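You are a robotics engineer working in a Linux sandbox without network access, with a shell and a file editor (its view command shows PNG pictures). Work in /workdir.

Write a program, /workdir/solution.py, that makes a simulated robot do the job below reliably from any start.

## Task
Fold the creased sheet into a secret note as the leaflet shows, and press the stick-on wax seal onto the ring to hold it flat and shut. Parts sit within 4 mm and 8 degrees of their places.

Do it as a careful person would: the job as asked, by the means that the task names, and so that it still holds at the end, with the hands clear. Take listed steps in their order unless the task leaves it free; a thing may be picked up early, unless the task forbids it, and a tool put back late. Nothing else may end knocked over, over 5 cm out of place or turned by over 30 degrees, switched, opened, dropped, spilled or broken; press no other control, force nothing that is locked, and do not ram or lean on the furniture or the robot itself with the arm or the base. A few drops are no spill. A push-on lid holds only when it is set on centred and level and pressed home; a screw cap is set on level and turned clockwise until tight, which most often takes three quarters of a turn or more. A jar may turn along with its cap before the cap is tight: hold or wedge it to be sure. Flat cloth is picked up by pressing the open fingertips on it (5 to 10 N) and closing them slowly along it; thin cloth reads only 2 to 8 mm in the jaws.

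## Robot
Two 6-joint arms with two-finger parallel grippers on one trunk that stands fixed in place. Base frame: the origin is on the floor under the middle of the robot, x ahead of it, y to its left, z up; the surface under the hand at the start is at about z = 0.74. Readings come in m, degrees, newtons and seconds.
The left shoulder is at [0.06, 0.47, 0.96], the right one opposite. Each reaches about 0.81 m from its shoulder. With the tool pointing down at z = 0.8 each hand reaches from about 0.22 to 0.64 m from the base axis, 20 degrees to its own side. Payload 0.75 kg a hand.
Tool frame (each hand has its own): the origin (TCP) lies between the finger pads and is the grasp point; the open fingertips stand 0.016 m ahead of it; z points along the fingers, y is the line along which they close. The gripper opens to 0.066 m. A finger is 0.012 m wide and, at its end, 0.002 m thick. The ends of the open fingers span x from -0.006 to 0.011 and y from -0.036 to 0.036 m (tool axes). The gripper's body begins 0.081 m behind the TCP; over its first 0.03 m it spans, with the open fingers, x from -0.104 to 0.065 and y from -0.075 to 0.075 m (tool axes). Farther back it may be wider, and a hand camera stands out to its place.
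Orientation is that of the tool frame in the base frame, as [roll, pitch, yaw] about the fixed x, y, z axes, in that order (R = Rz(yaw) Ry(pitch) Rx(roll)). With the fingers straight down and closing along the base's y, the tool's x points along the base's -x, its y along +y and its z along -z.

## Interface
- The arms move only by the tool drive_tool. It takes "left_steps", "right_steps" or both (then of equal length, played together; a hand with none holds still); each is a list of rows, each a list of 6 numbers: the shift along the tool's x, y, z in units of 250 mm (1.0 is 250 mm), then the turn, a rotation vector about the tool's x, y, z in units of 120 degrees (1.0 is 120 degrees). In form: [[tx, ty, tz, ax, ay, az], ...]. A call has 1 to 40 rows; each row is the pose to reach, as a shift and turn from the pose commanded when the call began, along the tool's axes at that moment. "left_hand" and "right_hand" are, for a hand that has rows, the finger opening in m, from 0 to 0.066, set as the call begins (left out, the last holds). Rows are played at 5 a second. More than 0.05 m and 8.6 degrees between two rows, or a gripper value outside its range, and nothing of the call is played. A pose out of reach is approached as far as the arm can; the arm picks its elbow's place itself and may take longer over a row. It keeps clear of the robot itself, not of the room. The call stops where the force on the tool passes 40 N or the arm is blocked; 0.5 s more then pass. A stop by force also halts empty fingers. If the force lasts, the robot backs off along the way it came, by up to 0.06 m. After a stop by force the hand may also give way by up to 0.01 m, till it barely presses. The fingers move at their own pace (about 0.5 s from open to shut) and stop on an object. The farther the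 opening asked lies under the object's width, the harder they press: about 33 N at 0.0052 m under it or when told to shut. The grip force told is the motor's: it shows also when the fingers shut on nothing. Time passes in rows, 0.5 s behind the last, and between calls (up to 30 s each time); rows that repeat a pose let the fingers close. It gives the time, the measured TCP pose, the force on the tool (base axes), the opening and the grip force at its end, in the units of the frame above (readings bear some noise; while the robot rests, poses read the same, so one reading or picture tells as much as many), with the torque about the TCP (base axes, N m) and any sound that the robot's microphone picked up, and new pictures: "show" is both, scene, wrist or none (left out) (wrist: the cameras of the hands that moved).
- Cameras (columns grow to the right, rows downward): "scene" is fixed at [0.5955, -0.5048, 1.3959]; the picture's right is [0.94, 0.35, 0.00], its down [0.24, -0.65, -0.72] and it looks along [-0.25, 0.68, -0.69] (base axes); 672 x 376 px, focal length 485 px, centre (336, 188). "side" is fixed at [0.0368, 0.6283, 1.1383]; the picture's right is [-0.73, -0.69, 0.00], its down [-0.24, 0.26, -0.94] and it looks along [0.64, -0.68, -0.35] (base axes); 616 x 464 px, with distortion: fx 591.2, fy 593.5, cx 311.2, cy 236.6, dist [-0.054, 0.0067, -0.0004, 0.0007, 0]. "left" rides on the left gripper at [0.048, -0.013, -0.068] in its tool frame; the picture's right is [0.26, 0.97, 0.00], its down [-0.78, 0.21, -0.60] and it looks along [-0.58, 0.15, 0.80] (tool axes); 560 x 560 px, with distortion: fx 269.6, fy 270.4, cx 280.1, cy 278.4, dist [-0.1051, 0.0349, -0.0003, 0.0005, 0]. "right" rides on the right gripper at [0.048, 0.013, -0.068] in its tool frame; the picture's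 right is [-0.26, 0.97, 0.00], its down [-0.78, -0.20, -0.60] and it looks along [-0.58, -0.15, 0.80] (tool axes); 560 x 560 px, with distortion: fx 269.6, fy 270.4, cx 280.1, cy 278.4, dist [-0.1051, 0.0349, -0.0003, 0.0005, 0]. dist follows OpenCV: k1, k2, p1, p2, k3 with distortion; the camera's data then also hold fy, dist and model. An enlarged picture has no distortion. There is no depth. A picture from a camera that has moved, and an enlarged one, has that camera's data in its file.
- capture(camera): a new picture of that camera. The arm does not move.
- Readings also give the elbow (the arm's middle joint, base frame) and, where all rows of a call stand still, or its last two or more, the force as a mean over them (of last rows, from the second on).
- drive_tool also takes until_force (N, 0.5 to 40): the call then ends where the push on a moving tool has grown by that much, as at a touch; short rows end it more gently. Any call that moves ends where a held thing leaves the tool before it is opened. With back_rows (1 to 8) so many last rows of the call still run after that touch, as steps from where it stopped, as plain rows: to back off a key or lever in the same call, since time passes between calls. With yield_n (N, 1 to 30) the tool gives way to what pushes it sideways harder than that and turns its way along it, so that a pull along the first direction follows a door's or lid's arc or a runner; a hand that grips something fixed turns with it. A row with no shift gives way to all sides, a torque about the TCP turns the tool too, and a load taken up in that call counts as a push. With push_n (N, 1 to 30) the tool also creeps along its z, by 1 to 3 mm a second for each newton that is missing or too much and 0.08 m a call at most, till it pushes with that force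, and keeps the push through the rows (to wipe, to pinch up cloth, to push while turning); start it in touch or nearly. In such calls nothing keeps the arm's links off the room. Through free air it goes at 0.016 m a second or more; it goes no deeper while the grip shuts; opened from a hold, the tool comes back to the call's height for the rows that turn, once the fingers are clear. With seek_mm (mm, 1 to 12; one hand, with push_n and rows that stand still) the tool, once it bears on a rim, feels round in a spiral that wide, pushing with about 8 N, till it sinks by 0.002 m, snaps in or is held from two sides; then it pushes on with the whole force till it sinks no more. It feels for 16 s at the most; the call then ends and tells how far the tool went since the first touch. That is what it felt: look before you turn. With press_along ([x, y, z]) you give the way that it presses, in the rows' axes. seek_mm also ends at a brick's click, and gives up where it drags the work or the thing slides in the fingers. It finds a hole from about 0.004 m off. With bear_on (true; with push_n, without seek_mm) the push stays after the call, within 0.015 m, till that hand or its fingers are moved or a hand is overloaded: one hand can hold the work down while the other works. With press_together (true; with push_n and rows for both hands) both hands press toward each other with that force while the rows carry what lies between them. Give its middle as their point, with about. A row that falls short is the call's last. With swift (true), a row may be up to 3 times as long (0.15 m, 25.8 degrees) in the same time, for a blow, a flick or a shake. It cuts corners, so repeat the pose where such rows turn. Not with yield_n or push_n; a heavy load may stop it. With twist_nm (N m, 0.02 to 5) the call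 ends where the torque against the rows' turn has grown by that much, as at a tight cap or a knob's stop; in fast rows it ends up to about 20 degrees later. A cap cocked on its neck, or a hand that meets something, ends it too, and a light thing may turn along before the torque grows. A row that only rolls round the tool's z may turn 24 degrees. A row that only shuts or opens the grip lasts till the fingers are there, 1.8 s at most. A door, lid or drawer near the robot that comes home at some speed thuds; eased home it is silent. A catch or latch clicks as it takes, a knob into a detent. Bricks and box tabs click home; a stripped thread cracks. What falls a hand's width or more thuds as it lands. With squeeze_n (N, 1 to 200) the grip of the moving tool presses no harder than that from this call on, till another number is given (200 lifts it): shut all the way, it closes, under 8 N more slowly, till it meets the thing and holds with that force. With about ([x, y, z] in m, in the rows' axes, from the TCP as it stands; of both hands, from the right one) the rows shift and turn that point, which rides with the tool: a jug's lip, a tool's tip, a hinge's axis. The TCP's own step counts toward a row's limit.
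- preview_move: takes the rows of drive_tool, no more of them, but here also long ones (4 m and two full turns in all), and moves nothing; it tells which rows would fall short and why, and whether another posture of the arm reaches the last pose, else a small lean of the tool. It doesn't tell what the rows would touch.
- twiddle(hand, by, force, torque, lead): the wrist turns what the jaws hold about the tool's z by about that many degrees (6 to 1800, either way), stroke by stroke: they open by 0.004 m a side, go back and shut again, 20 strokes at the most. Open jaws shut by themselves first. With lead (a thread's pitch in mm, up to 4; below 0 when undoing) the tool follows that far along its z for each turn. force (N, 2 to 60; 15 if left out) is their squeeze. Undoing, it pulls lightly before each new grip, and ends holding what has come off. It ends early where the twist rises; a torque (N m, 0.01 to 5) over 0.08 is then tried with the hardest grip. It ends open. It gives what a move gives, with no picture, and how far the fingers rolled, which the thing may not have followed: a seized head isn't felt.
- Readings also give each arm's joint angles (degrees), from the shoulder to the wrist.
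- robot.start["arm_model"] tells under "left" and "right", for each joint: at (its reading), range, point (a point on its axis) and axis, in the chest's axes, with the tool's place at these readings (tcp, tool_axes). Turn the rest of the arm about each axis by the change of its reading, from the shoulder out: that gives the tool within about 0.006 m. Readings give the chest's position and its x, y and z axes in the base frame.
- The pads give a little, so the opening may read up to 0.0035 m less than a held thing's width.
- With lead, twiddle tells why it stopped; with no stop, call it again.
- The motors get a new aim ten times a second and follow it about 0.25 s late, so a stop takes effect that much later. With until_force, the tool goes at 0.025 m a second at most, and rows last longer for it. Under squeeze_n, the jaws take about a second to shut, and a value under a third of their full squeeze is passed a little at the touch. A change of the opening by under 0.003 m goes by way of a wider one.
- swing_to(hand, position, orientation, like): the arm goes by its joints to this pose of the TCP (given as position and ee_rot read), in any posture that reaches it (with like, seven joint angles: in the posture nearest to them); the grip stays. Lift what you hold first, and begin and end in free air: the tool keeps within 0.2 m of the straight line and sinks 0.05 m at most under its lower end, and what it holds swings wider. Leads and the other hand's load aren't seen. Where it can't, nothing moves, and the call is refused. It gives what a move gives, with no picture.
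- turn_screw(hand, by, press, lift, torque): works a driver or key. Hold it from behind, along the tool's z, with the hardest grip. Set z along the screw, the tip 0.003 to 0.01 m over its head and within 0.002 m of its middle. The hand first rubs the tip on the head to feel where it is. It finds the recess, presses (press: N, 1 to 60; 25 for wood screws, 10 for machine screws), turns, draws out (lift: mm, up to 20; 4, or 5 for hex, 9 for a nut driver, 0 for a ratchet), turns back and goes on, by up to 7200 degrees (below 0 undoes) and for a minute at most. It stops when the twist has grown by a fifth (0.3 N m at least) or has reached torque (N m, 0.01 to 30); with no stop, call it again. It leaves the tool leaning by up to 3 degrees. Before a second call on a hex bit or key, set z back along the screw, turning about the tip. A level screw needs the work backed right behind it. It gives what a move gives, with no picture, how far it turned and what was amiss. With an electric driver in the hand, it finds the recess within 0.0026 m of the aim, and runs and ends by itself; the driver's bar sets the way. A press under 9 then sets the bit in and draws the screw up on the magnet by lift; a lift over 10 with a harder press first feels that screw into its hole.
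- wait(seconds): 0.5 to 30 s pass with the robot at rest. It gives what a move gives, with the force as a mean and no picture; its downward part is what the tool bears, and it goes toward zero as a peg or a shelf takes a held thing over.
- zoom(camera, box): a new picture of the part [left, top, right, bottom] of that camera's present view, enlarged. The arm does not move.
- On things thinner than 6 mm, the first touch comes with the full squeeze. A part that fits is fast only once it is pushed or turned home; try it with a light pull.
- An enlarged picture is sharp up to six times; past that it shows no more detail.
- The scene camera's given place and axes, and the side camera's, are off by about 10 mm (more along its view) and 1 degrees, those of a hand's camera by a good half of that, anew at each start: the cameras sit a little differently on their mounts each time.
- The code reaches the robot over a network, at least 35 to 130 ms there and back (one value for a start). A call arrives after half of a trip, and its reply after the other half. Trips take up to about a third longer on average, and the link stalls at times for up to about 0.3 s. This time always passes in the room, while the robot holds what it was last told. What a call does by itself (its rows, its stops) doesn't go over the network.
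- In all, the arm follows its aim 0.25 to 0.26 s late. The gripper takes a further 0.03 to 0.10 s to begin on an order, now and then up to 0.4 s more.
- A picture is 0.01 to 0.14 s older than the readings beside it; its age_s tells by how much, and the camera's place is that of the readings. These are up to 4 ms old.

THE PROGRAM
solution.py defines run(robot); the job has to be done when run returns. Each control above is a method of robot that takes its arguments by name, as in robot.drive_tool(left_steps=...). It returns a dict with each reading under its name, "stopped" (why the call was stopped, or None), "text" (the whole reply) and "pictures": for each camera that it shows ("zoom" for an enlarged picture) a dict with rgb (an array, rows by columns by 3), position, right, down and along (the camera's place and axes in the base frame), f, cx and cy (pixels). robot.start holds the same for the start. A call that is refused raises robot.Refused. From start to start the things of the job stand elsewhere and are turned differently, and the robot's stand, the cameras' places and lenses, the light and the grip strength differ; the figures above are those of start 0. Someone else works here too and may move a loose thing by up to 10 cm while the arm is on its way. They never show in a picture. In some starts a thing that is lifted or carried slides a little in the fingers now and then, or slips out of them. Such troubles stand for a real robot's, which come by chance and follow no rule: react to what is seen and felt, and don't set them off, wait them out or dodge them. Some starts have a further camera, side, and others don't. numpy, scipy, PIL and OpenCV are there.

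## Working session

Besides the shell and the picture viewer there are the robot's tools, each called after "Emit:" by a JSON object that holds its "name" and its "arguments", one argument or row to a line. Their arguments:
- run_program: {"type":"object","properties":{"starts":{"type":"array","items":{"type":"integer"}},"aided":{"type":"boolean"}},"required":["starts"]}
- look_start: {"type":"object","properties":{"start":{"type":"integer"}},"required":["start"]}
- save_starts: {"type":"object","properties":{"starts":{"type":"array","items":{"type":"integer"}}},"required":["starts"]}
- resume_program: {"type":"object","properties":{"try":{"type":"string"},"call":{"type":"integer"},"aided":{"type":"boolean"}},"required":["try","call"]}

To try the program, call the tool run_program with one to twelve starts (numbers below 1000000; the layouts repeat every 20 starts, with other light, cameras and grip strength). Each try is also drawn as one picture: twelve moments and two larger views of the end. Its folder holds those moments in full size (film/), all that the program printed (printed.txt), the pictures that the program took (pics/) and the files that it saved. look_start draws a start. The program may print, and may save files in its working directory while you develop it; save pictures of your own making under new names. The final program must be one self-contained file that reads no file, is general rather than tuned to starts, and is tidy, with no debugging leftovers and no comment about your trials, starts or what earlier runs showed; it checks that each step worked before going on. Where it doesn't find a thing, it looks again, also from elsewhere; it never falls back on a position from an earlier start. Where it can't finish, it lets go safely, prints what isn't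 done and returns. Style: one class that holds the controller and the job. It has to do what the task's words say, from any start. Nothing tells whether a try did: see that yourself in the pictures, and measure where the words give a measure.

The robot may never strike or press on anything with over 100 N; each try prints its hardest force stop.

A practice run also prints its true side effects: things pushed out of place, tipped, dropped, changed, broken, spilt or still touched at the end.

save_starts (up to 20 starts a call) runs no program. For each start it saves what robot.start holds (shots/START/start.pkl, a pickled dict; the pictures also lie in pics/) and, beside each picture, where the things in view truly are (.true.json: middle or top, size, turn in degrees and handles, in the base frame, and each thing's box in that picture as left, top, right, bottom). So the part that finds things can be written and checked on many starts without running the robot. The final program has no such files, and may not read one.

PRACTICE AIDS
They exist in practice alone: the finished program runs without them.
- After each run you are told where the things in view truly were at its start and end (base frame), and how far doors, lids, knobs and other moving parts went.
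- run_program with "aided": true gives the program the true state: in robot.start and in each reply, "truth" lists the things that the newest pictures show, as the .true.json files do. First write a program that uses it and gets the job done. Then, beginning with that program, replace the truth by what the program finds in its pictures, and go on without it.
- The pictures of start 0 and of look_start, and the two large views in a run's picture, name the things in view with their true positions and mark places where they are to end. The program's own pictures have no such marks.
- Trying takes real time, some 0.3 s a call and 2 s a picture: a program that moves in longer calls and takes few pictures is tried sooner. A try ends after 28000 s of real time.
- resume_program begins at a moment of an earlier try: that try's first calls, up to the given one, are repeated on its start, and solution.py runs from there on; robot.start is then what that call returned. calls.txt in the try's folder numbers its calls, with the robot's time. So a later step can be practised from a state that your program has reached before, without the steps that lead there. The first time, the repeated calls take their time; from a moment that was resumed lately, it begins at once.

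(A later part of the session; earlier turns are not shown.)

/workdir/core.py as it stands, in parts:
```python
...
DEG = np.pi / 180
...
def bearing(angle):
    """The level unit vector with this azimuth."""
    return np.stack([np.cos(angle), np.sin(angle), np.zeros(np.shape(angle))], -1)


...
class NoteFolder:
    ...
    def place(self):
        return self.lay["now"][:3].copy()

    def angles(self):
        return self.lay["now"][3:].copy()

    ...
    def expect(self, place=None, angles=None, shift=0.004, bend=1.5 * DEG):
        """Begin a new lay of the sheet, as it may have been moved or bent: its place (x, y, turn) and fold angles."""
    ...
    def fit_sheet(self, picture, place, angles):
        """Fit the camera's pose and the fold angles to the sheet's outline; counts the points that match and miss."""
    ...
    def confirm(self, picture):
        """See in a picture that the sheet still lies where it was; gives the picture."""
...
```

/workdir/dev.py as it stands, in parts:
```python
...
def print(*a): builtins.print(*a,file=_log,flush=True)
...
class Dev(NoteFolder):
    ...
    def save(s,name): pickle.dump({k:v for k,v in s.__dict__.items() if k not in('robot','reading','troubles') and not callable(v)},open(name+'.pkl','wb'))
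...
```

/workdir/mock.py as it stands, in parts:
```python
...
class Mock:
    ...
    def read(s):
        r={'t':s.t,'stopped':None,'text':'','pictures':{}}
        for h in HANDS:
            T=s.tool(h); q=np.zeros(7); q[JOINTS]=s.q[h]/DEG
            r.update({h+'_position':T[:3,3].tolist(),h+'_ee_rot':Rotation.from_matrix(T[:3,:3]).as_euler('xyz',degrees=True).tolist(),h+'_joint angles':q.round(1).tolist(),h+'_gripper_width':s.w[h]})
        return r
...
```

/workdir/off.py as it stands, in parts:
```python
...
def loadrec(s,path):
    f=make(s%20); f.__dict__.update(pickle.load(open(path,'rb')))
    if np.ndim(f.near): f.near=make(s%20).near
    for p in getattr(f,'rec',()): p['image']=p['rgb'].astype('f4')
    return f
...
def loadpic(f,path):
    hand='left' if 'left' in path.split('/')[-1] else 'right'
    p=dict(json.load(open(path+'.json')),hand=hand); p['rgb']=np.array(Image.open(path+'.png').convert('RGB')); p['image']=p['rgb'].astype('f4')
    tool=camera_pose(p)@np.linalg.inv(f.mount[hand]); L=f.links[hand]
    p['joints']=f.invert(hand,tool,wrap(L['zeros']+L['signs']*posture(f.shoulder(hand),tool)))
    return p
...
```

```bash
cd /workdir && cmp solution.py old/v065/core.py && echo "final file in place" && python3 - <<'EOF'
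import numpy as np, glob, re
from PIL import Image, ImageDraw
ends = {1040:((.339,.018,5),(.34,.001,5)),1041:((.343,.018,-1),(.343,.002,-1)),1042:((.353,.024,6),(.356,.008,6)),
1043:((.342,.037,1),(.342,.021,1)),1044:((.335,.039,-2),(.335,.021,-2)),1045:((.35,.024,1),(.35,.006,1)),
1046:((.33,.015,0),(.33,-.002,0)),1047:((.419,-.03,-1),(.419,-.046,-2)),1048:((.34,.022,1),(.341,.003,1)),1049:((.388,.007,-6),(.387,-.009,-6))}
tiles=[]
for s,(a,b) in ends.items():
    t=np.radians(a[2]); ring=np.array(a[:2])+np.array([np.sin(t),-np.cos(t)])*0.018
    calls=open(f"runs/073_start{s}/calls.txt").read().splitlines()
    swings=[c for c in calls if "swing_to" in c][2:]
    print(s, "seal off %.1f mm, %d deg"%(1e3*np.linalg.norm(ring-b[:2]), b[2]-a[2]), "| printed:", repr(open(f"runs/073_start{s}/printed.txt").read()), "| restarts:", swings)
    last=sorted(glob.glob(f"runs/073_start{s}/pics/*_right.png"), key=lambda p:int(re.search(r"/(\d+)_right",p).group(1)))[-1]
    im=Image.open(last).convert("RGB").resize((380,380)); ImageDraw.Draw(im).text((5,5),str(s),fill=(255,255,0)); tiles.append(im)
m=Image.new("RGB",(380*5,760))
for i,t in enumerate(tiles): m.paste(t,(380*(i%5),380*(i//5)))
m.save("montage073.png")
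EOF
```

```text
final file in place
1040 seal off 1.1 mm, 0 deg | printed: '' | restarts: []
1041 seal off 2.0 mm, 0 deg | printed: '' | restarts: []
1042 seal off 2.2 mm, 0 deg | printed: '' | restarts: []
1043 seal off 2.0 mm, 0 deg | printed: '' | restarts: ['311 655.7 s swing_to', '314 662.2 s swing_to']
1044 seal off 0.6 mm, 0 deg | printed: '' | restarts: ['295 652.8 s swing_to', '298 659.1 s swing_to']
1045 seal off 0.3 mm, 0 deg | printed: '' | restarts: []
1046 seal off 1.0 mm, 0 deg | printed: '' | restarts: []
1047 seal off 2.0 mm, -1 deg | printed: '' | restarts: []
1048 seal off 1.2 mm, 0 deg | printed: '' | restarts: ['328 691.7 s swing_to', '331 698.6 s swing_to', '352 735.3 s swing_to', '355 742.5 s swing_to', '372 775.3 s swing_to', '375 782.4 s swing_to']
1049 seal off 2.1 mm, 0 deg | printed: '' | restarts: []
```

View /workdir/montage073.png

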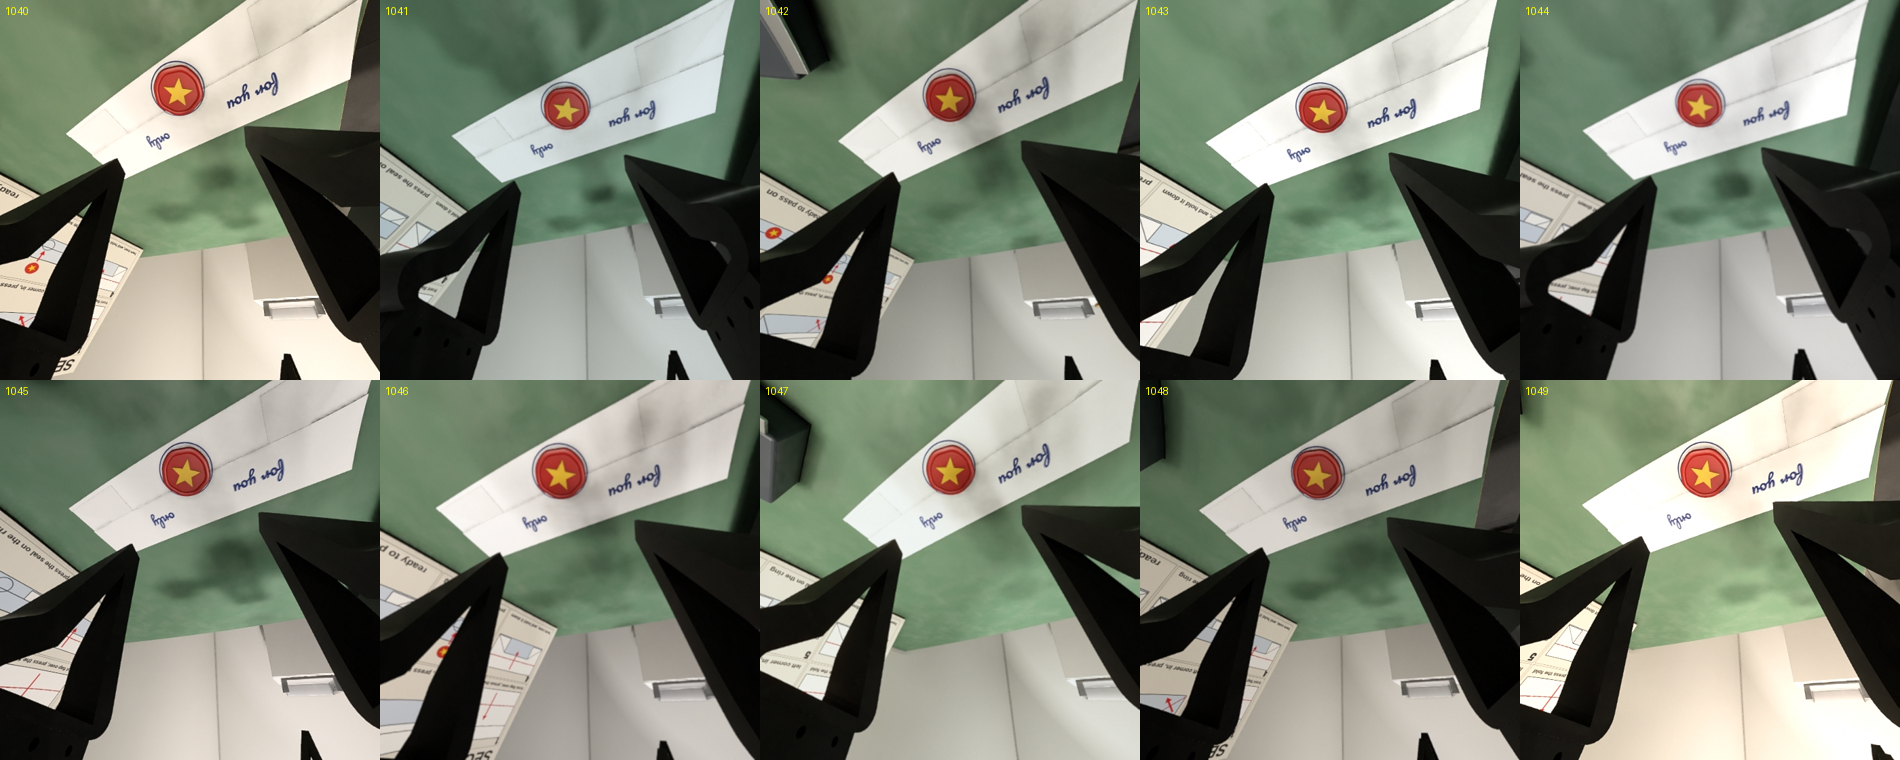

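```bash
cd /workdir && for p in "1043 311" "1044 295" "1048 328" "1048 352" "1048 372"; do set -- $p; echo "== $1"; sed -n "$(($2-9)),$(($2))p" runs/073_start$1/calls.txt; done; for s in 1040 1041 1042 1043 1044 1045 1046 1047 1048 1049; do echo "$s: $(ls runs/073_start$s/pics/*_right.png | xargs -n1 basename | tail -16 | tr '\n' ' ')"; done
```

```text
== 1043
302 639.3 s drive_tool
303 643.9 s drive_tool
304 643.9 s capture
305 645.6 s drive_tool
306 647.4 s drive_tool
307 649.2 s drive_tool
308 653.0 s drive_tool
309 653.1 s capture
310 654.9 s drive_tool
311 655.7 s swing_to
== 1044
286 639.5 s drive_tool
287 639.6 s capture
288 641.3 s drive_tool
289 643.1 s drive_tool
290 644.1 s drive_tool
291 646.1 s drive_tool
292 649.9 s drive_tool
293 650.0 s capture
294 651.9 s drive_tool
295 652.8 s swing_to
== 1048
319 677.8 s drive_tool
320 679.3 s drive_tool
321 679.4 s capture
322 681.2 s drive_tool
323 683.1 s drive_tool
324 684.8 s drive_tool
325 689.0 s drive_tool
326 689.1 s capture
327 690.9 s drive_tool
328 691.7 s swing_to
== 1048
343 722.7 s drive_tool
344 723.6 s drive_tool
345 724.6 s drive_tool
346 725.5 s drive_tool
347 726.5 s drive_tool
348 728.3 s drive_tool
349 732.7 s drive_tool
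350 732.7 s capture
351 734.5 s drive_tool
352 735.3 s swing_to
== 1048
363 762.0 s drive_tool
364 762.1 s capture
365 763.8 s drive_tool
366 765.5 s drive_tool
367 766.5 s drive_tool
368 768.2 s drive_tool
369 772.6 s drive_tool
370 772.7 s capture
371 774.5 s drive_tool
372 775.3 s swing_to
1040: 149_right.png 202_right.png 241_right.png 298_right.png 327_right.png 379_right.png 407_right.png 471_right.png 473_right.png 475_right.png 477_right.png 479_right.png 496_right.png 498_right.png 509_right.png 547_right.png 
1041: 122_right.png 161_right.png 193_right.png 255_right.png 282_right.png 325_right.png 355_right.png 408_right.png 410_right.png 412_right.png 415_right.png 417_right.png 427_right.png 429_right.png 438_right.png 475_right.png 
1042: 124_right.png 170_right.png 205_right.png 252_right.png 288_right.png 333_right.png 360_right.png 416_right.png 418_right.png 421_right.png 423_right.png 425_right.png 435_right.png 438_right.png 448_right.png 478_right.png 
1043: 165_right.png 195_right.png 251_right.png 281_right.png 319_right.png 351_right.png 368_right.png 423_right.png 425_right.png 427_right.png 429_right.png 431_right.png 444_right.png 446_right.png 460_right.png 503_right.png 
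1044: 155_right.png 190_right.png 243_right.png 269_right.png 307_right.png 333_right.png 351_right.png 408_right.png 410_right.png 412_right.png 414_right.png 416_right.png 425_right.png 427_right.png 442_right.png 474_right.png 
1045: 122_right.png 180_right.png 216_right.png 261_right.png 290_right.png 333_right.png 359_right.png 418_right.png 420_right.png 424_right.png 426_right.png 428_right.png 436_right.png 438_right.png 448_right.png 483_right.png 
1046: 136_right.png 180_right.png 218_right.png 294_right.png 325_right.png 382_right.png 411_right.png 464_right.png 466_right.png 468_right.png 470_right.png 472_right.png 489_right.png 491_right.png 505_right.png 542_right.png 
1047: 124_right.png 158_right.png 194_right.png 240_right.png 270_right.png 309_right.png 334_right.png 387_right.png 389_right.png 391_right.png 393_right.png 395_right.png 409_right.png 411_right.png 420_right.png 462_right.png 
1048: 260_right.png 295_right.png 340_right.png 369_right.png 389_right.png 414_right.png 446_right.png 510_right.png 512_right.png 515_right.png 517_right.png 519_right.png 528_right.png 530_right.png 541_right.png 580_right.png 
1049: 133_right.png 179_right.png 212_right.png 256_right.png 284_right.png 323_right.png 350_right.png 411_right.png 413_right.png 415_right.png 417_right.png 419_right.png 433_right.png 435_right.png 439_right.png 472_right.png 
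```

```bash
cd /workdir && python3 - <<'EOF'
import glob, re, json
from PIL import Image, ImageDraw
cases=[("065_start1031",120),("073_start1043",309),("073_start1044",293),("073_start1048",326),("073_start1048",350),("073_start1048",370)]
m=Image.new("RGB",(560*3,1120))
for i,(run,call) in enumerate(cases):
    caps=[int(l.split()[0]) for l in open(f"runs/{run}/calls.txt") if "capture" in l]
    pics=sorted((p for p in glob.glob(f"runs/{run}/pics/*.png") if int(re.search(r"/(\d+)_[a-z]+\.png",p).group(1))>0), key=lambda p:int(re.search(r"/(\d+)_[a-z]+\.png",p).group(1)))
    print(run, call, len(caps), len(pics), pics[caps.index(call)])
    p=pics[caps.index(call)]
    im=Image.open(p).convert("RGB"); ImageDraw.Draw(im).text((5,5),p,fill=(255,255,0)); m.paste(im,(560*(i%3),560*(i//3)))
m.save("restarts073.png")
EOF
ls *.py | tr '\n' ' '; cat dev.py | head -120
```

```text
065_start1031 120 92 92 runs/065_start1031/pics/149_right.png
073_start1043 309 80 80 runs/073_start1043/pics/356_left.png
073_start1044 293 80 80 runs/073_start1044/pics/339_left.png
073_start1048 326 90 90 runs/073_start1048/pics/374_left.png
073_start1048 350 90 90 runs/073_start1048/pics/399_left.png
073_start1048 370 90 90 runs/073_start1048/pics/420_left.png
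core.py dev.py ex1.py ex10.py ex11.py ex12.py ex13.py ex14.py ex2.py ex3.py ex4.py ex5.py ex6.py ex7.py ex8.py ex9.py exlib.py mock.py mont.py off.py p1.py p2.py p3.py p4.py plt.py psim.py rsim.py solution.py t1.py t10.py t11.py t12.py t13.py t14.py t15.py t16.py t17.py t18.py t19.py t2.py t20.py t21.py t22.py t23.py t24.py t25.py t26.py t27.py t28.py t29.py t3.py t30.py t31.py t32.py t33.py t34.py t35.py t36.py t37.py t38.py t39.py t4.py t40.py t41.py t42.py t43.py t44.py t5.py t6.py t7.py t8.py t9.py tidy1.py tidy2.py top.py 

# ======== dev ========
import pickle,time,builtins,traceback
np.set_printoptions(precision=1,suppress=True,linewidth=170)
_log=open('log.txt','w')
def print(*a): builtins.print(*a,file=_log,flush=True)
NAMES=('front flap','left corner','right corner','hem')
def logged(name,show=lambda s,a,r:'',state=False):
    def method(s,*a,**k):
        try: r=getattr(NoteFolder,name)(s,*a,**k)
        except Exception as e:
            if not getattr(e,'told',0): print('!! t%.0f'%s.reading['t'],name,repr(e)[:200],s.tr(),[l for l in s.reading.get('text','').split('\n') if 'reach' in l or 'stop' in l]); e.told=1
            raise
        text=show(s,a,r)
        if text is not None: print('t%.0f'%s.reading['t'],name,text,s.tr() if state else '')
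        return r
    return method
def mm(p): return np.array(p)*[1e3,1e3,1/DEG]
class Dev(NoteFolder):
    def __init__(s,robot,real=None):
        if real is None: return NoteFolder.__init__(s,robot)
        class R: start=robot; Refused=real.Refused
        NoteFolder.__init__(s,R); s.robot=real; s.reading=real.start
    def truth(s): return {t['name']:t for t in (s.reading.get('truth') or [])}
    def tr(s):
        T=s.truth(); o='| T '+' '.join('%.0f'%abs(T['creased sheet '+n]['now']) if 'creased sheet '+n in T else '-' for n in NAMES)
        t=T.get('creased sheet')
        if t: o+=' (%.0f %.0f %.0f)'%(t['centre'][0]*1e3,t['centre'][1]*1e3,t['yaw'])
        return o
    def ts(s):
        t=s.truth().get('stick-on wax seal'); return '| TS %s %s %s'%(t['centre'],t['yaw'],t['tilt']) if t else ''
    def est(s): return 'E %s %s'%((s.angles()/DEG).round(),mm(s.place()).round())
    def cnt(s): return '%d/%d'%(s.lastfit['matched'],s.lastfit['missed'])
    def fit_sheet(s,*a):
        s.lastfit=NoteFolder.fit_sheet(s,*a); return s.lastfit
    def recognise(s,*a):
        if len(a[0])>1 or not s.sightings: s.rec=[{k:v for k,v in p.items() if k!='image'} for p in a[0]]; s.save('rec_%.0f'%s.reading['t']); del s.rec
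        r=NoteFolder.recognise(s,*a)
        if r: s.lastfit=r[-1]
        if len(r)>1: print('  views',[('%d/%d'%(g['matched'],g['missed']),(g['angles']/DEG).round().tolist()) for g in r])
        elif r: pass
        else: print('  not recognised',s.cnt())
        return r
    def take_in(s,p,g):
        g['lay']=len(s.lays)-1; x=s.surprise(g) if s.sightings else 0
        s.sur=x; r=NoteFolder.take_in(s,p,g)
        if r and x: print('  new lay, surprise %.0f'%x,s.cnt(),s.est(),s.tr())
        return r
    def locate(s):
        logged('locate',lambda s,a,r:s.cnt()+' '+s.est(),True)(s)
    def confirm(s,p):
        h=p['hand']; a=s.true_pose(h)[:3,3]-s.sheet()[:3,3]; s.sur=-1
        try: return logged('confirm',lambda s,a,r:None)(s,p)
        finally: print('  confirm',h,s.cnt(),'sur %.0f'%s.sur,'d',(s.true_pose(h)[:3,3]-s.sheet()[:3,3]-a)*1e3)
    calibrate=logged('calibrate',lambda s,a,r:'%s n%d fingers %d far %s near/left %s %s'%(a[0],len(s.sightings),len(s.finger_fits[a[0]]),np.array(s.far)*1e3,np.array([s.near,s.left])*1e3,s.est()),True)
    find_seal=logged('find_seal',lambda s,a,r:'%s z%.0f holder %s %s'%(mm(place_of(s.seal)),s.seal[2,3]*1e3,s.holder is not None and s.holder[:2]*1e3,s.ts()))
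    drag=logged('drag',lambda s,a,r:mm(a[0]),True)
    turn_sheet=logged('turn_sheet',lambda s,a,r:'%s -> %s fold %s'%(mm(a[0]),mm(s.place()),s.doubted),True)
    plan_turn=logged('plan_turn',lambda s,a,r:'%s fold %d skew %.0f %s -> %s'%(r[0],r[1],r[2][2][0,2]*60,mm(r[3][0]),mm(r[3][-1])))
    bring=logged('bring',lambda s,a,r:'%d margin %.1f'%(a[0],1e3*s.plan(a[0],[s.place()])[0][0]),True)
    pick_seal=logged('pick_seal',lambda s,a,r:'%s w %.4f %s'%(mm(place_of(s.seal)),s.reading['right_gripper_width'],s.ts()))
    set_seal=logged('set_seal',lambda s,a,r:'ring %s grasp %s %s'%(s.ring*1e3,mm(place_of(s.grasp)),s.ts()),True)
    check_grasp=logged('check_grasp',lambda s,a,r:'miss %s ring %s z %.1f'%((s.seal[:3,3]-apply(s.sheet(),s.ring))*1e3,s.ring[:2]*1e3,s.seal[2,3]*1e3))
    for _n in ('travel','settle','bear','glide','park','prepare'): locals()[_n]=logged(_n,lambda s,a,r:None)
    def fold(s,step):
        if s.angles()[step]<=FOLDED_ANGLES[step]: s.mark('f%d'%step)
        return logged('fold',lambda s,a,r:None if r else a[0],True)(s,step)
    def seal_note(s):
        s.mark('seal'); return logged('seal_note',lambda s,a,r:'%s miss %.1f %s'%(r,s.seal_miss()*1e3,s.ts()),True)(s)
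    def save(s,name): pickle.dump({k:v for k,v in s.__dict__.items() if k not in('robot','reading','troubles') and not callable(v)},open(name+'.pkl','wb'))
    def load(s,path): s.__dict__.update(pickle.load(open(path,'rb')))
    def mark(s,name):
        name+='_%.0f'%s.reading['t']; s.save(name); builtins.print('MARK',name,s.reading['t'],file=open('marks.txt','a'))
def snap(f,*cams):
    for c in cams: f.robot.capture(camera=c)
def resume(robot,start,path):
    f=Dev(pickle.load(open(f'/workdir/shots/{start}/start.pkl','rb')),robot); f.load('/workdir/runs/'+path); f.ring=RING if f.ring is None else f.ring; print('resumed',f.est(),f.tr()); return f
def run(robot):
    t=time.time()
    try: f=Dev(robot); f.run(); print('END t%.0f'%f.reading['t'],f.tr(),f.ts(),'real %.0f'%(time.time()-t))
    except Exception: print(traceback.format_exc()[-900:]); raise

def which(robot,run):
    import glob
    for m in glob.glob('/workdir/runs/%s_*/marks.txt'%run):
        for l in open(m):
            if abs(float(l.split()[2])-robot.start['t'])<0.16:
                k=m.split('/')[-2]; return resume(robot,int(k[9:])%20,k+'/'+l.split()[1]+'.pkl')
    raise Exception('no mark at %s'%robot.start['t'])
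def trace(f):
    def settle(h,t,*a):
        NoteFolder.settle(f,h,t,*a); print('   settle',h,(f.true_pose(h)-t)[:3,3]*1e3)
    def push(h,t,*a):
        NoteFolder.push(f,h,t,*a); print('   push',h,(f.true_pose(h)-t)[:3,3]*1e3,f.reading[h+'_contact_force'])
    f.settle=settle; f.push=push
```

View /workdir/restarts073.png

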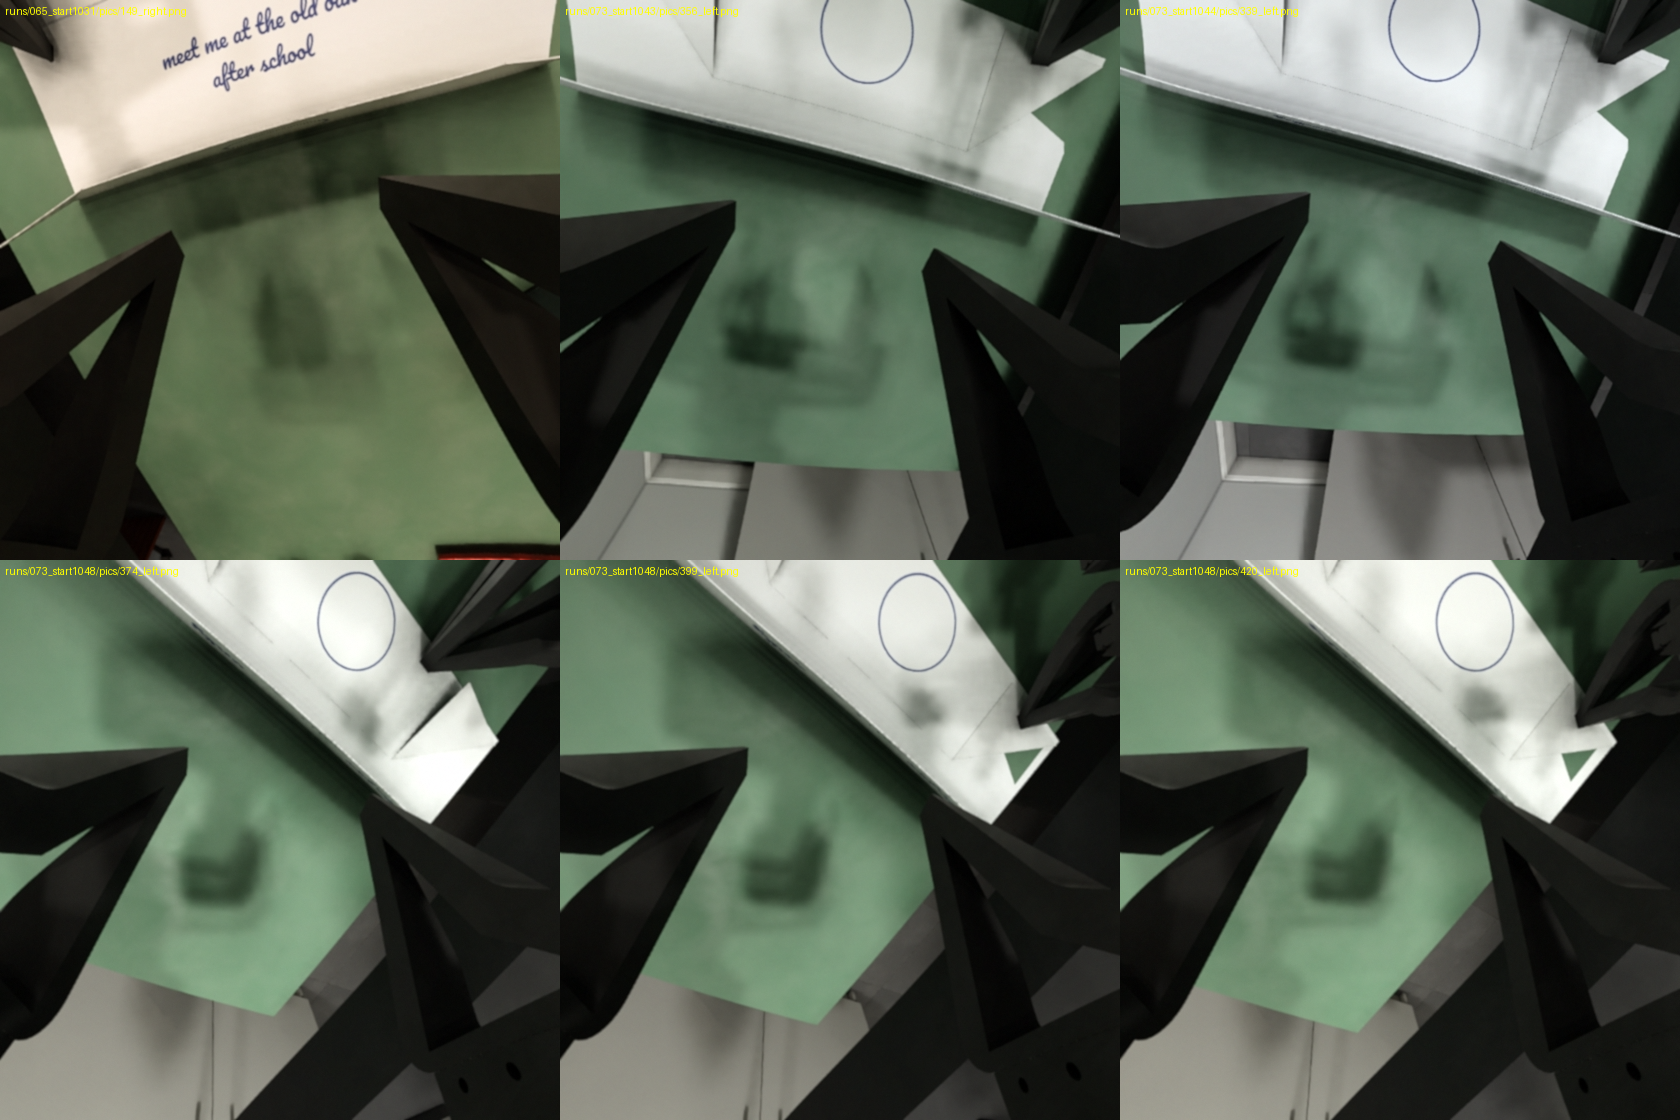

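```bash
cd /workdir && cat off.py | head -40; echo ------; cat runs/073_start1048/pics/374_left.json; echo; ls shots | head -30 | tr '\n' ' '; echo; grep -h "confirm" runs/06[0-4]_*/log.txt runs/05*/log.txt 2>/dev/null | grep -v '!!' | awk '{split($3,a,"/"); if (a[2]>15) print}' | head -40; echo; grep -l "has been moved" runs/*/log.txt | tail -20; ls runs/*/rec_*.pkl | wc -l; nproc; df -h /workdir | tail -1
```

```text
import pickle,json,glob,time,sys
import numpy as np
exec(open('/workdir/core.py').read())
np.set_printoptions(precision=1,suppress=True,linewidth=170)
def things(s):
    out={}
    for p in sorted(glob.glob(f'/workdir/shots/{s}/pics/*.true.json')):
        for t in json.load(open(p))['things']:
            if t['name']=='grooved post' and 'grooved post' in out and out['grooved post']['centre'][0]<t['centre'][0]: continue
            out[t['name']]=t
    return out
def make(s):
    class R: start=pickle.load(open(f'/workdir/shots/{s}/start.pkl','rb')); Refused=KeyboardInterrupt
    f=NoteFolder(R); T=things(s); L=T.get('leaflet',{'yaw':0,'centre':[0.70,0.1]}); yaw=(L['yaw']+45)%90-45
    c=np.array(L['centre'][:2])-0.0965*bearing(yaw*DEG)[:2]; sl=-np.tan(yaw*DEG)
    f.far=(c[0]-sl*c[1],sl); f.near=T['grooved post']['centre'][0]-0.115; f.left=0.3 if s!=5 else 0.42
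    if 'seal holder' in T: f.holder=np.r_[T['seal holder']['centre'][:2],0.789]
    S=T['creased sheet']; f.expect(np.r_[S['centre'][:2],S['yaw']*DEG],FRESH_ANGLES,0.05)
    return f
def loadrec(s,path):
    f=make(s%20); f.__dict__.update(pickle.load(open(path,'rb')))
    if np.ndim(f.near): f.near=make(s%20).near
    for p in getattr(f,'rec',()): p['image']=p['rgb'].astype('f4')
    return f
from PIL import Image
def loadpic(f,path):
    hand='left' if 'left' in path.split('/')[-1] else 'right'
    p=dict(json.load(open(path+'.json')),hand=hand); p['rgb']=np.array(Image.open(path+'.png').convert('RGB')); p['image']=p['rgb'].astype('f4')
    tool=camera_pose(p)@np.linalg.inv(f.mount[hand]); L=f.links[hand]
    p['joints']=f.invert(hand,tool,wrap(L['zeros']+L['signs']*posture(f.shoulder(hand),tool)))
    return p
def grid(ims,cols,w=450,out='pics/m.png'):
    ims=[cv2.resize(np.clip(i,0,255).astype('u1'),(w,int(w*i.shape[0]/i.shape[1])),interpolation=cv2.INTER_AREA) for i in ims]
    while len(ims)%cols: ims.append(ims[0]*0)
    Image.fromarray(np.vstack([np.hstack(ims[i:i+cols]) for i in range(0,len(ims),cols)])).save(out)
def overlay(f,p,g,col=(255,0,0),im=None):
    im=p['rgb'].copy() if im is None else im
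    for sh in panels(g['angles']):
        q=np.vstack([np.linspace(a,b,8) for a,b in zip(sh,np.roll(sh,-1,0))])
        cv2.polylines(im,[project(p,apply(g['view'],q)).round().astype('i4')],True,col,1)
------
{"position": [0.3695, 0.2351, 0.908], "right": [-0.7953, -0.5619, 0.2278], "down": [-0.4739, 0.8104, 0.3445], "along": [-0.3782, 0.166, -0.9107], "f": 269.6, "cx": 280.1, "cy": 278.4, "fy": 270.4, "dist": [-0.1051, 0.0349, -0.0003, 0.0005, 0], "model": "radial", "age_s": 0.08}
0 1 10 11 12 13 14 15 16 17 18 19 2 3 4 5 6 7 8 9 
  confirm left 78/16 sur -1 d [0. 0. 0.]
  confirm left 175/18 sur 6 d [-0.1 -0.   0.1]
  confirm right 133/18 sur 2 d [0.  0.1 0.1]
  confirm left 55/46 sur -1 d [0. 0. 0.]
  confirm left 124/25 sur -1 d [0. 0. 0.]
  confirm left 155/18 sur 14 d [-0.2  0.2 -0.1]
  confirm left 107/28 sur -1 d [0. 0. 0.]
  confirm right 157/24 sur 5 d [0.  0.2 0.1]
  confirm right 130/55 sur -1 d [0. 0. 0.]
  confirm left 169/22 sur 7 d [-0.2  0.2  0.1]
  confirm left 129/44 sur -1 d [0. 0. 0.]
  confirm right 104/16 sur 4 d [-0.3 -0.2  0.1]
  confirm left 93/22 sur -1 d [0. 0. 0.]
  confirm left 89/20 sur -1 d [0. 0. 0.]
  confirm left 104/17 sur 11 d [-0.1  0.2 -0. ]
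  confirm left 128/40 sur -1 d [0. 0. 0.]
  confirm right 118/22 sur 13 d [-0.3  0.   0.4]
  confirm right 81/30 sur -1 d [0. 0. 0.]
  confirm left 164/16 sur 6 d [-0.1  0.2  0. ]
  confirm left 162/25 sur 7 d [-0.2  0.1  0.1]
  confirm left 92/27 sur -1 d [0. 0. 0.]
  confirm left 73/20 sur -1 d [0. 0. 0.]
  confirm left 87/22 sur -1 d [0. 0. 0.]
  confirm left 125/27 sur -1 d [0. 0. 0.]
  confirm left 79/31 sur -1 d [0. 0. 0.]
  confirm right 72/20 sur -1 d [0. 0. 0.]
  confirm left 139/28 sur -1 d [0. 0. 0.]
  confirm left 124/43 sur -1 d [0. 0. 0.]
  confirm left 114/33 sur -1 d [0. 0. 0.]
  confirm left 98/16 sur 13 d [1.3 3.8 0. ]
  confirm right 103/41 sur -1 d [0. 0. 0.]
  confirm left 129/16 sur 2 d [ 0.8  2.  -0. ]
  confirm right 47/19 sur -1 d [0. 0. 0.]
  confirm left 162/38 sur -1 d [0. 0. 0.]
  confirm right 54/31 sur -1 d [0. 0. 0.]
  confirm left 118/22 sur 9 d [-0.   0.3 -0. ]
  confirm left 157/29 sur 11 d [-0.2  0.2  0. ]

runs/034_start20/log.txt
runs/034_start27/log.txt
runs/034_start36/log.txt
runs/034_start37/log.txt
runs/037_start42/log.txt
runs/044_start71/log.txt
runs/045_start88/log.txt
runs/055_start216/log.txt
runs/064_start236/log.txt
1006
2
/dev/vda        252G   12G   70G  15% /
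```

```bash
cd /workdir && grep -l "rec_" t*.py | tr '\n' ' '; echo; for f in $(grep -l "rec_" t*.py | tail -2); do echo "--- $f"; cat $f; done; grep -n "blank" p*.py
```

```text
t11.py t12.py t20.py t21.py t29.py t41.py 
--- t29.py
# margins of the hypothesis test on all recorded checks of runs
exec(open('off.py').read())
import re,multiprocessing as mp
def cases(runs):
    for d in sorted(sum((glob.glob('runs/%s_*'%r) for r in runs),[])):
        L=[l for l in open(d+'/log.txt') if ' locate ' in l and '| T' in l]
        for p in sorted(glob.glob(d+'/rec_*.pkl'),key=lambda p:int(p.split('_')[-1][:-4]))[1:]:
            t=int(p.split('_')[-1][:-4]); l=min(L,key=lambda l:abs(int(l.split()[0][1:])-t))
            yield p,l.split('| T')[1].split()[:4]
def one(c):
    p,T=c; f=loadrec(int(p.split('start')[1].split('/')[0]),p)
    if len(f.rec)<3 or T[f.doubted]=='-': return None
    for q in f.rec:
        for k in ('rays','table','paper'): q.pop(k,None)
    true=float(T[f.doubted]); R=f.try_lays(f.rec)
    if min(g['matched'] for g in R[0][2])<50: R=f.try_lays(f.rec,.048,18*DEG)
    ang=lambda t:np.median([g['angles'][f.doubted] for g in t[2]])/DEG
    cls=lambda a:int(a>65)+int(a>FOLDED_ANGLES[f.doubted]/DEG)
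    right=[t for t in R if cls(ang(t))==cls(true)]; wrong=[t for t in R if cls(ang(t))!=cls(true)]
    return (wrong[0][0]-right[0][0] if right else -999,p[5:],f.doubted,true,round(ang(right[0])) if right else None,round(ang(wrong[0])))
if __name__=='__main__':
    cv2.setNumThreads(1)
    out=sorted(r for r in mp.Pool(2).map(one,list(cases(sys.argv[1:]))) if r)
    for r in out[:16]: print('%.0f'%r[0],*r[1:])
    print(len(out),'median %.0f'%np.median([r[0] for r in out]),'worst angle error',max(abs(r[3]-r[4]) for r in out if r[4]))
--- t41.py
import pickle,glob,re,json,numpy as np
from core import *
np.set_printoptions(precision=2,suppress=True,linewidth=170)
class Rb: Refused=Exception
Rb.start=pickle.load(open('shots/8/start.pkl','rb')); n=NoteFolder(Rb)
for f in sorted(glob.glob('runs/058_start208/seal_*.pkl')+glob.glob('runs/058_start208/rec_842.pkl')):
    n.__dict__.update(pickle.load(open(f,'rb')))
    n.reading=dict(Rb.start); n.reading.update({'right_position':[0.4215, -0.1313, 0.8119],'right_ee_rot':[-177.7, 0.1, -150.3],'right_joint angles':[44.0, 38.8, 0.0, 80.1, -2.5, 61.6, 15.5]})
    T=n.true_pose('right'); tg=lifted(n.seal@seal_grasp(0),0.01)
    print(f,T[:3,3]*1e3,tg[:3,3]*1e3,'dq',(n.solve('right',tg)-n.joints('right'))/DEG); print('  lag',n.lag['right'][1]/DEG,n.lag['right'][-1]/DEG)
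p3.py:159:            blank = shown & (is_table(inner) | (inner.min(1) > 90)) & (np.abs(outer / (inner + 1) - 1).max(1) < 0.12)
p3.py:161:                return {"view": view, "angles": angles, "matched": 0, "missed": blank.sum()}
p3.py:171:                "missed": (~matched & (good | blank)).sum()}
```

Emit:
{"name": "save_starts", "arguments": {
  "starts": [1031,1043,1044,1048]
}}

```text
shots/1031: start.pkl, pics/000_scene.true.json, pics/000_right.true.json, pics/000_left.true.json, pics/000_side.true.json
shots/1043: start.pkl, pics/000_scene.true.json, pics/000_right.true.json, pics/000_left.true.json, pics/000_side.true.json
shots/1044: start.pkl, pics/000_scene.true.json, pics/000_right.true.json, pics/000_left.true.json, pics/000_side.true.json
shots/1048: start.pkl, pics/000_scene.true.json, pics/000_right.true.json, pics/000_left.true.json, pics/000_side.true.json
```

```bash
cd /workdir && sed -n 128,175p p3.py; for r in 055_start216 064_start236 045_start88 044_start71; do echo "== $r"; grep -B3 -A2 "has been moved" runs/$r/log.txt | cut -c1-170; done; ls runs/073_start1048/pics/*.png | xargs -n1 basename | tr '\n' ' '
```

```text
                seen = sample(paper, project(picture, points))
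                score = (seen[:, :40] - seen[:, 40:]).mean(1)
                best.append((score.max(), place + shifts[score.argmax()] + UP * spin))
            place = max(best, key=lambda entry: entry[0])[1]
        return place

    def fit_sheet(self, picture, place, angles):
        """Fit the camera's pose and the fold angles to the sheet's outline; counts the points that match and miss."""
        image, view = picture["image"], self.view(picture) @ on_table(place)
        spread = np.r_[[0.015] * 3, [3 * DEG] * 3, np.sqrt(np.diag(self.covariance)[-4:]) + DEG]
        guess, middle = np.zeros(10), np.array(image.shape[1::-1]) / 2

        def shapes(x):
            moved = np.linalg.inv(nudge(x[:6])) @ view
            return [apply(moved, shape) for shape in panels(angles + x[6:])]

        def residuals(x):
            modelled = project(picture, EDGE_POINTS[good] @ np.vstack(shapes(x)))
            return ((modelled - found[good]) * outward[good]).sum(1)

        for reach in (14, 8, 4, 3):
            outlines = shapes(guess)
            points, ways = EDGE_POINTS @ np.vstack(outlines), EDGE_WAYS @ np.vstack(outlines)
            pixels, outward = normals(picture, points, ways)
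            beside = np.array([0.0015, 0.018])[:, None, None] * unit(np.cross(points, ways))
            side = covered(outlines, unit(points) + beside).any(0) * 1 - covered(outlines, unit(points) - beside).any(0)
            outward = outward * side[:, None]
            found, good = find_steps(image, pixels, outward, reach, paper_to_table)
            shown = (side != 0) & (points[:, 2] > 0.03) & (np.abs(pixels - middle) < middle - 10).all(1)
            good &= shown
            inner, outer = sample(image, pixels - 4 * outward), sample(image, pixels + 4 * outward)
            blank = shown & (is_table(inner) | (inner.min(1) > 90)) & (np.abs(outer / (inner + 1) - 1).max(1) < 0.12)
            if good.sum() < 25:
                return {"view": view, "angles": angles, "matched": 0, "missed": blank.sum()}
            guess, miss, _ = refine(residuals, guess, spread, reach / 5)
        view, angles = np.linalg.inv(nudge(guess[:6])) @ view, angles + guess[6:]
        miss, slope = slopes(residuals, np.zeros(10))
        noise = np.r_[PICTURE_SPREAD, 0.1 * DEG + np.abs(angles) / 200]
        rows, rest = condense(slope / np.hypot(0.6, miss)[:, None], miss, 0.6, noise)
        matched = np.zeros(len(good), bool)
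        matched[good] = np.abs(miss) < 1
        return {"hand": picture["hand"], "joints": picture["joints"], "view": view, "angles": angles, "rows": rows,
                "rest": rest, "place": place_of(np.linalg.inv(self.view(picture)) @ view), "matched": matched.sum(),
                "missed": (~matched & (good | blank)).sum()}

    def discord(self, picture, fit):
        """The number of pixels that show table where a fit has the sheet, or paper where it has the table."""
        if "rays" not in picture:
== 055_start216
t273 locate 178/0 E [79. 15. 15. 20.] [339.  23.   2.] | T 79 16 16 20 (340 28 2)
  confirm left 162/0 sur 8 d [-0.   0.1  0.1]
t289 bring 0 margin 18.7 | T 78 16 16 20 (340 29 2)
!! t295 confirm RuntimeError('the sheet has been moved') | T 78 16 16 20 (340 29 2) []
  confirm right 54/31 sur -1 d [0. 0. 0.]
t314 locate 151/6 E [76. 16. 15. 19.] [338.  28.   2.] | T 76 16 16 20 (338 35 2)
== 064_start236
t876 locate 140/9 E [172. 164. 163.  83.] [329.  19.   3.] | T 174 162 162 82 (331 22 3)
  confirm right 86/3 sur 3 d [-0.2  0.1  0. ]
t895 bring 3 margin 12.8 | T 180 180 162 82 (331 22 3)
!! t902 confirm RuntimeError('the sheet has been moved') | T 180 180 162 82 (331 22 3) []
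  confirm left 55/46 sur -1 d [0. 0. 0.]
t920 locate 142/7 E [173. 165. 163.  82.] [329.   7.   4.] | T 174 162 162 82 (330 10 4)
== 045_start88
t325 locate 156/5 E [174.  85.  14.  21.] [389. 109.  -5.] | T 175 85 16 20 (388 109 -5)
  confirm right 72/0 sur 5 d [0.1 0.  0.2]
t347 bring 1 margin 17.4 | T 180 85 16 20 (388 107 -5)
!! t351 confirm RuntimeError('the sheet has been moved') | T 180 85 16 20 (388 107 -5) []
  confirm left 37/22 sur -1 d [0. 0. 0.]
t366 locate 141/3 E [174.  85.  14.  20.] [389. 106.  -5.] | T 175 85 16 20 (387 106 -5)
  confirm right 73/0 sur 1 d [-0.  -0.1  0. ]
t380 bring 1 margin 17.4 | T 180 85 16 20 (387 104 -4)
!! t384 confirm RuntimeError('the sheet has been moved') | T 180 85 16 20 (387 104 -4) []
  confirm left 37/22 sur -1 d [0. 0. 0.]
t399 locate 140/3 E [174.  85.  14.  21.] [389. 104.  -4.] | T 175 85 16 20 (387 103 -4)
== 044_start71
t223 locate 157/0 E [80. 15. 15. 19.] [411.  37.  -2.] | T 80 16 16 19 (412 38 -3)
  confirm left 91/1 sur 4 d [-0.1  0.2 -0. ]
t237 bring 0 margin 19.7 | T 79 16 16 19 (412 39 -3)
!! t242 confirm RuntimeError('the sheet has been moved') | T 79 16 16 19 (412 39 -3) []
  confirm right 0/42 sur -1 d [0. 0. 0.]
t255 locate 155/3 E [79. 14. 15. 19.] [411.  38.  -2.] | T 79 16 16 19 (411 40 -3)
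  confirm left 91/0 sur 2 d [ 0.4 -0.1 -0. ]
t265 bring 0 margin 19.7 | T 78 16 16 19 (411 41 -3)
!! t269 confirm RuntimeError('the sheet has been moved') | T 78 16 16 19 (411 41 -3) []
  confirm right 0/44 sur -1 d [0. 0. 0.]
t283 locate 158/1 E [78. 13. 15. 19.] [410.  39.  -3.] | T 78 16 16 19 (410 42 -3)
  confirm left 90/0 sur 4 d [-0.1 -0.1 -0. ]
t294 bring 0 margin 19.7 | T 78 16 16 19 (410 42 -3)
!! t298 confirm RuntimeError('the sheet has been moved') | T 78 16 16 19 (410 42 -3) []
  confirm right 0/48 sur -1 d [0. 0. 0.]
t312 locate 155/2 E [78. 14. 16. 19.] [409.  40.  -3.] | T 78 16 16 19 (409 43 -3)
  confirm left 90/0 sur 3 d [ 0.3 -0.2 -0. ]
t326 bring 0 margin 19.7 | T 77 16 16 19 (408 45 -3)
!! t330 confirm RuntimeError('the sheet has been moved') | T 77 16 16 19 (408 45 -3) []
  confirm right 0/48 sur -1 d [0. 0. 0.]
t343 locate 155/3 E [77. 12. 16. 19.] [408.  42.  -3.] | T 77 16 16 19 (408 46 -3)
000_left.png 000_right.png 000_scene.png 000_side.png 012_left.png 016_left.png 019_left.png 021_left.png 024_left.png 026_left.png 030_left.png 036_right.png 038_right.png 041_right.png 043_right.png 046_right.png 050_right.png 052_right.png 058_left.png 072_left.png 076_left.png 079_left.png 083_left.png 089_right.png 099_left.png 103_left.png 105_left.png 109_left.png 116_right.png 141_left.png 145_left.png 147_left.png 151_left.png 162_left.png 166_right.png 173_left.png 184_left.png 188_left.png 190_left.png 192_left.png 198_right.png 207_left.png 233_left.png 237_left.png 239_left.png 241_left.png 244_left.png 256_left.png 260_right.png 269_left.png 284_left.png 287_left.png 289_left.png 295_right.png 303_left.png 329_left.png 332_left.png 334_left.png 340_right.png 347_left.png 358_left.png 361_left.png 363_left.png 369_right.png 374_left.png 384_left.png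 389_right.png 399_left.png 409_left.png 414_right.png 420_left.png 430_left.png 433_left.png 442_left.png 446_right.png 453_left.png 479_left.png 482_left.png 485_left.png 488_left.png 501_left.png 503_left.png 510_right.png 512_right.png 515_right.png 517_right.png 519_right.png 528_right.png 530_right.png 541_right.png 572_left.png 574_left.png 576_left.png 580_right.png 
```

```bash
cd /workdir && cat > t45.py <<'EOF'
# replay of the helper's and the worker's check pictures from recorded dev runs
import sys
exec(open('off.py').read().replace("/workdir/core.py", sys.argv[1] if len(sys.argv)>1 else "/workdir/core.py"))
import re,copy,multiprocessing as mp
def pics_of(d):
    caps=[float(l.split()[1]) for l in open(d+'/calls.txt') if 'capture' in l]
    pics=sorted((p for p in glob.glob(d+'/pics/*.png') if re.search(r'/(\d+)_(left|right)\.png',p) and int(re.search(r'/(\d+)_',p.split('/pics')[1]).group(1))>0),key=lambda p:int(p.split('/')[-1].split('_')[0]))
    return list(zip(caps,pics)) if len(caps)==len(pics) else []
def cases(runs):
    for d in sorted(sum((glob.glob('runs/%s_*'%r) for r in runs),[])):
        try: L=open(d+'/log.txt').read().split('\n'); M=[l.split() for l in open(d+'/marks.txt')]
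        except OSError: continue
        P=pics_of(d)
        if not P: continue
        times=lambda word:[int(l.split()[0][1:]) for l in L if l.startswith('t') and l.split()[1]==word]
        moves=times('drag')+times('turn_sheet')+times('plan_turn'); brings=times('bring')
        for _,name,t in M:
            t=float(t); b=[x for x in brings if x>t]
            if name[0]!='f' or not b or b[0]-t>32 or any(t-1<m<b[0] for m in moves): continue
            nxt=[p for c,p in P if c>t+0.3][:2]
            if len(nxt)==2 and ('left' in nxt[0])!=('left' in nxt[1]): yield d,name,nxt
def alarm(f,p):
    g=f.fit_sheet(p,f.place(),f.angles())
    try: f.confirm(p); a=0
    except RuntimeError: a=1
    return a,int(g['matched']),int(g['missed'])
def one(c):
    d,name,nxt=c
    try:
        f=loadrec(int(d.split('start')[1]),d+'/'+name+'.pkl'); f.robot=f.reading=None
        f.sightings=[g for g in f.sightings]; pics=[loadpic(f,p[:-4]) for p in nxt]
        out=[]; rng=np.random.default_rng(int(name.split('_')[1]))
        for k,p in enumerate(pics):
            moved=[]
            for dist in (0.025,0.06):
                h=copy.deepcopy(f); h.expect(h.place()+dist*bearing(rng.uniform(0,6.28)),shift=0.002); moved.append(alarm(h,p)[0])
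            out.append((d[5:],name,k,nxt[k].split('/')[-1],*alarm(f,p),*moved)); f.expect(bend=5*DEG)
        return out
    except Exception as e: return [('ERR',d,name,repr(e)[:80])]
if __name__=='__main__':
    cv2.setNumThreads(1)
    C=list(cases(sys.argv[3:])); print(len(C),'cases',flush=True)
    R=sum(mp.Pool(2).map(one,C),[]); E=[r for r in R if r[0]=='ERR']; R=[r for r in R if r[0]!='ERR']
    pickle.dump(R,open(sys.argv[2],'wb')); print(len(E),'errors',E[:2])
    for r in sorted(R,key=lambda r:-r[6]/max(20,r[5]/2))[:14]: print(*r)
    A=np.array([r[4:] for r in R]); K=np.array([r[2] for r in R])
    for k in (0,1): print('helper' if k==0 else 'worker',(K==k).sum(),'false alarms',A[K==k,0].sum(),'noticed 25 mm %.3f 60 mm %.3f'%tuple(A[K==k,3:].mean(0)))
EOF
export OMP_NUM_THREADS=1 OPENBLAS_NUM_THREADS=1; time timeout 560 python3 t45.py /workdir/old/v065/core.py base45.pkl 055 058 064
```

```text
107 cases
0 errors []
064_start236 f3_876 1 498_left.png 1 53 48 1 1
055_start216 f0_273 1 169_right.png 1 55 28 1 1
055_start208 f0_212 1 140_right.png 0 48 18 0 1
055_start212 f0_197 0 126_left.png 0 162 38 0 1
064_start239 f0_166 0 105_left.png 0 124 25 0 1
055_start219 f0_162 0 106_left.png 0 118 22 1 1
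058_start208 f0_192 0 120_left.png 0 157 29 1 1
064_start220 f0_297 0 178_left.png 0 80 11 1 1
064_start233 f3_966 0 532_right.png 0 133 18 1 1
055_start203 f3_634 1 362_left.png 0 113 15 1 1
055_start208 f3_632 1 360_left.png 0 92 12 0 1
055_start215 f3_733 1 414_left.png 0 97 12 1 1
055_start202 f3_612 1 348_left.png 0 84 10 1 1
055_start216 f3_1030 1 564_left.png 0 106 12 1 1
helper 107 false alarms 0 noticed 25 mm 0.879 60 mm 0.935
worker 107 false alarms 2 noticed 25 mm 0.860 60 mm 0.953
real	0m38.696s
user	1m6.579s
sys	0m0.772s
```

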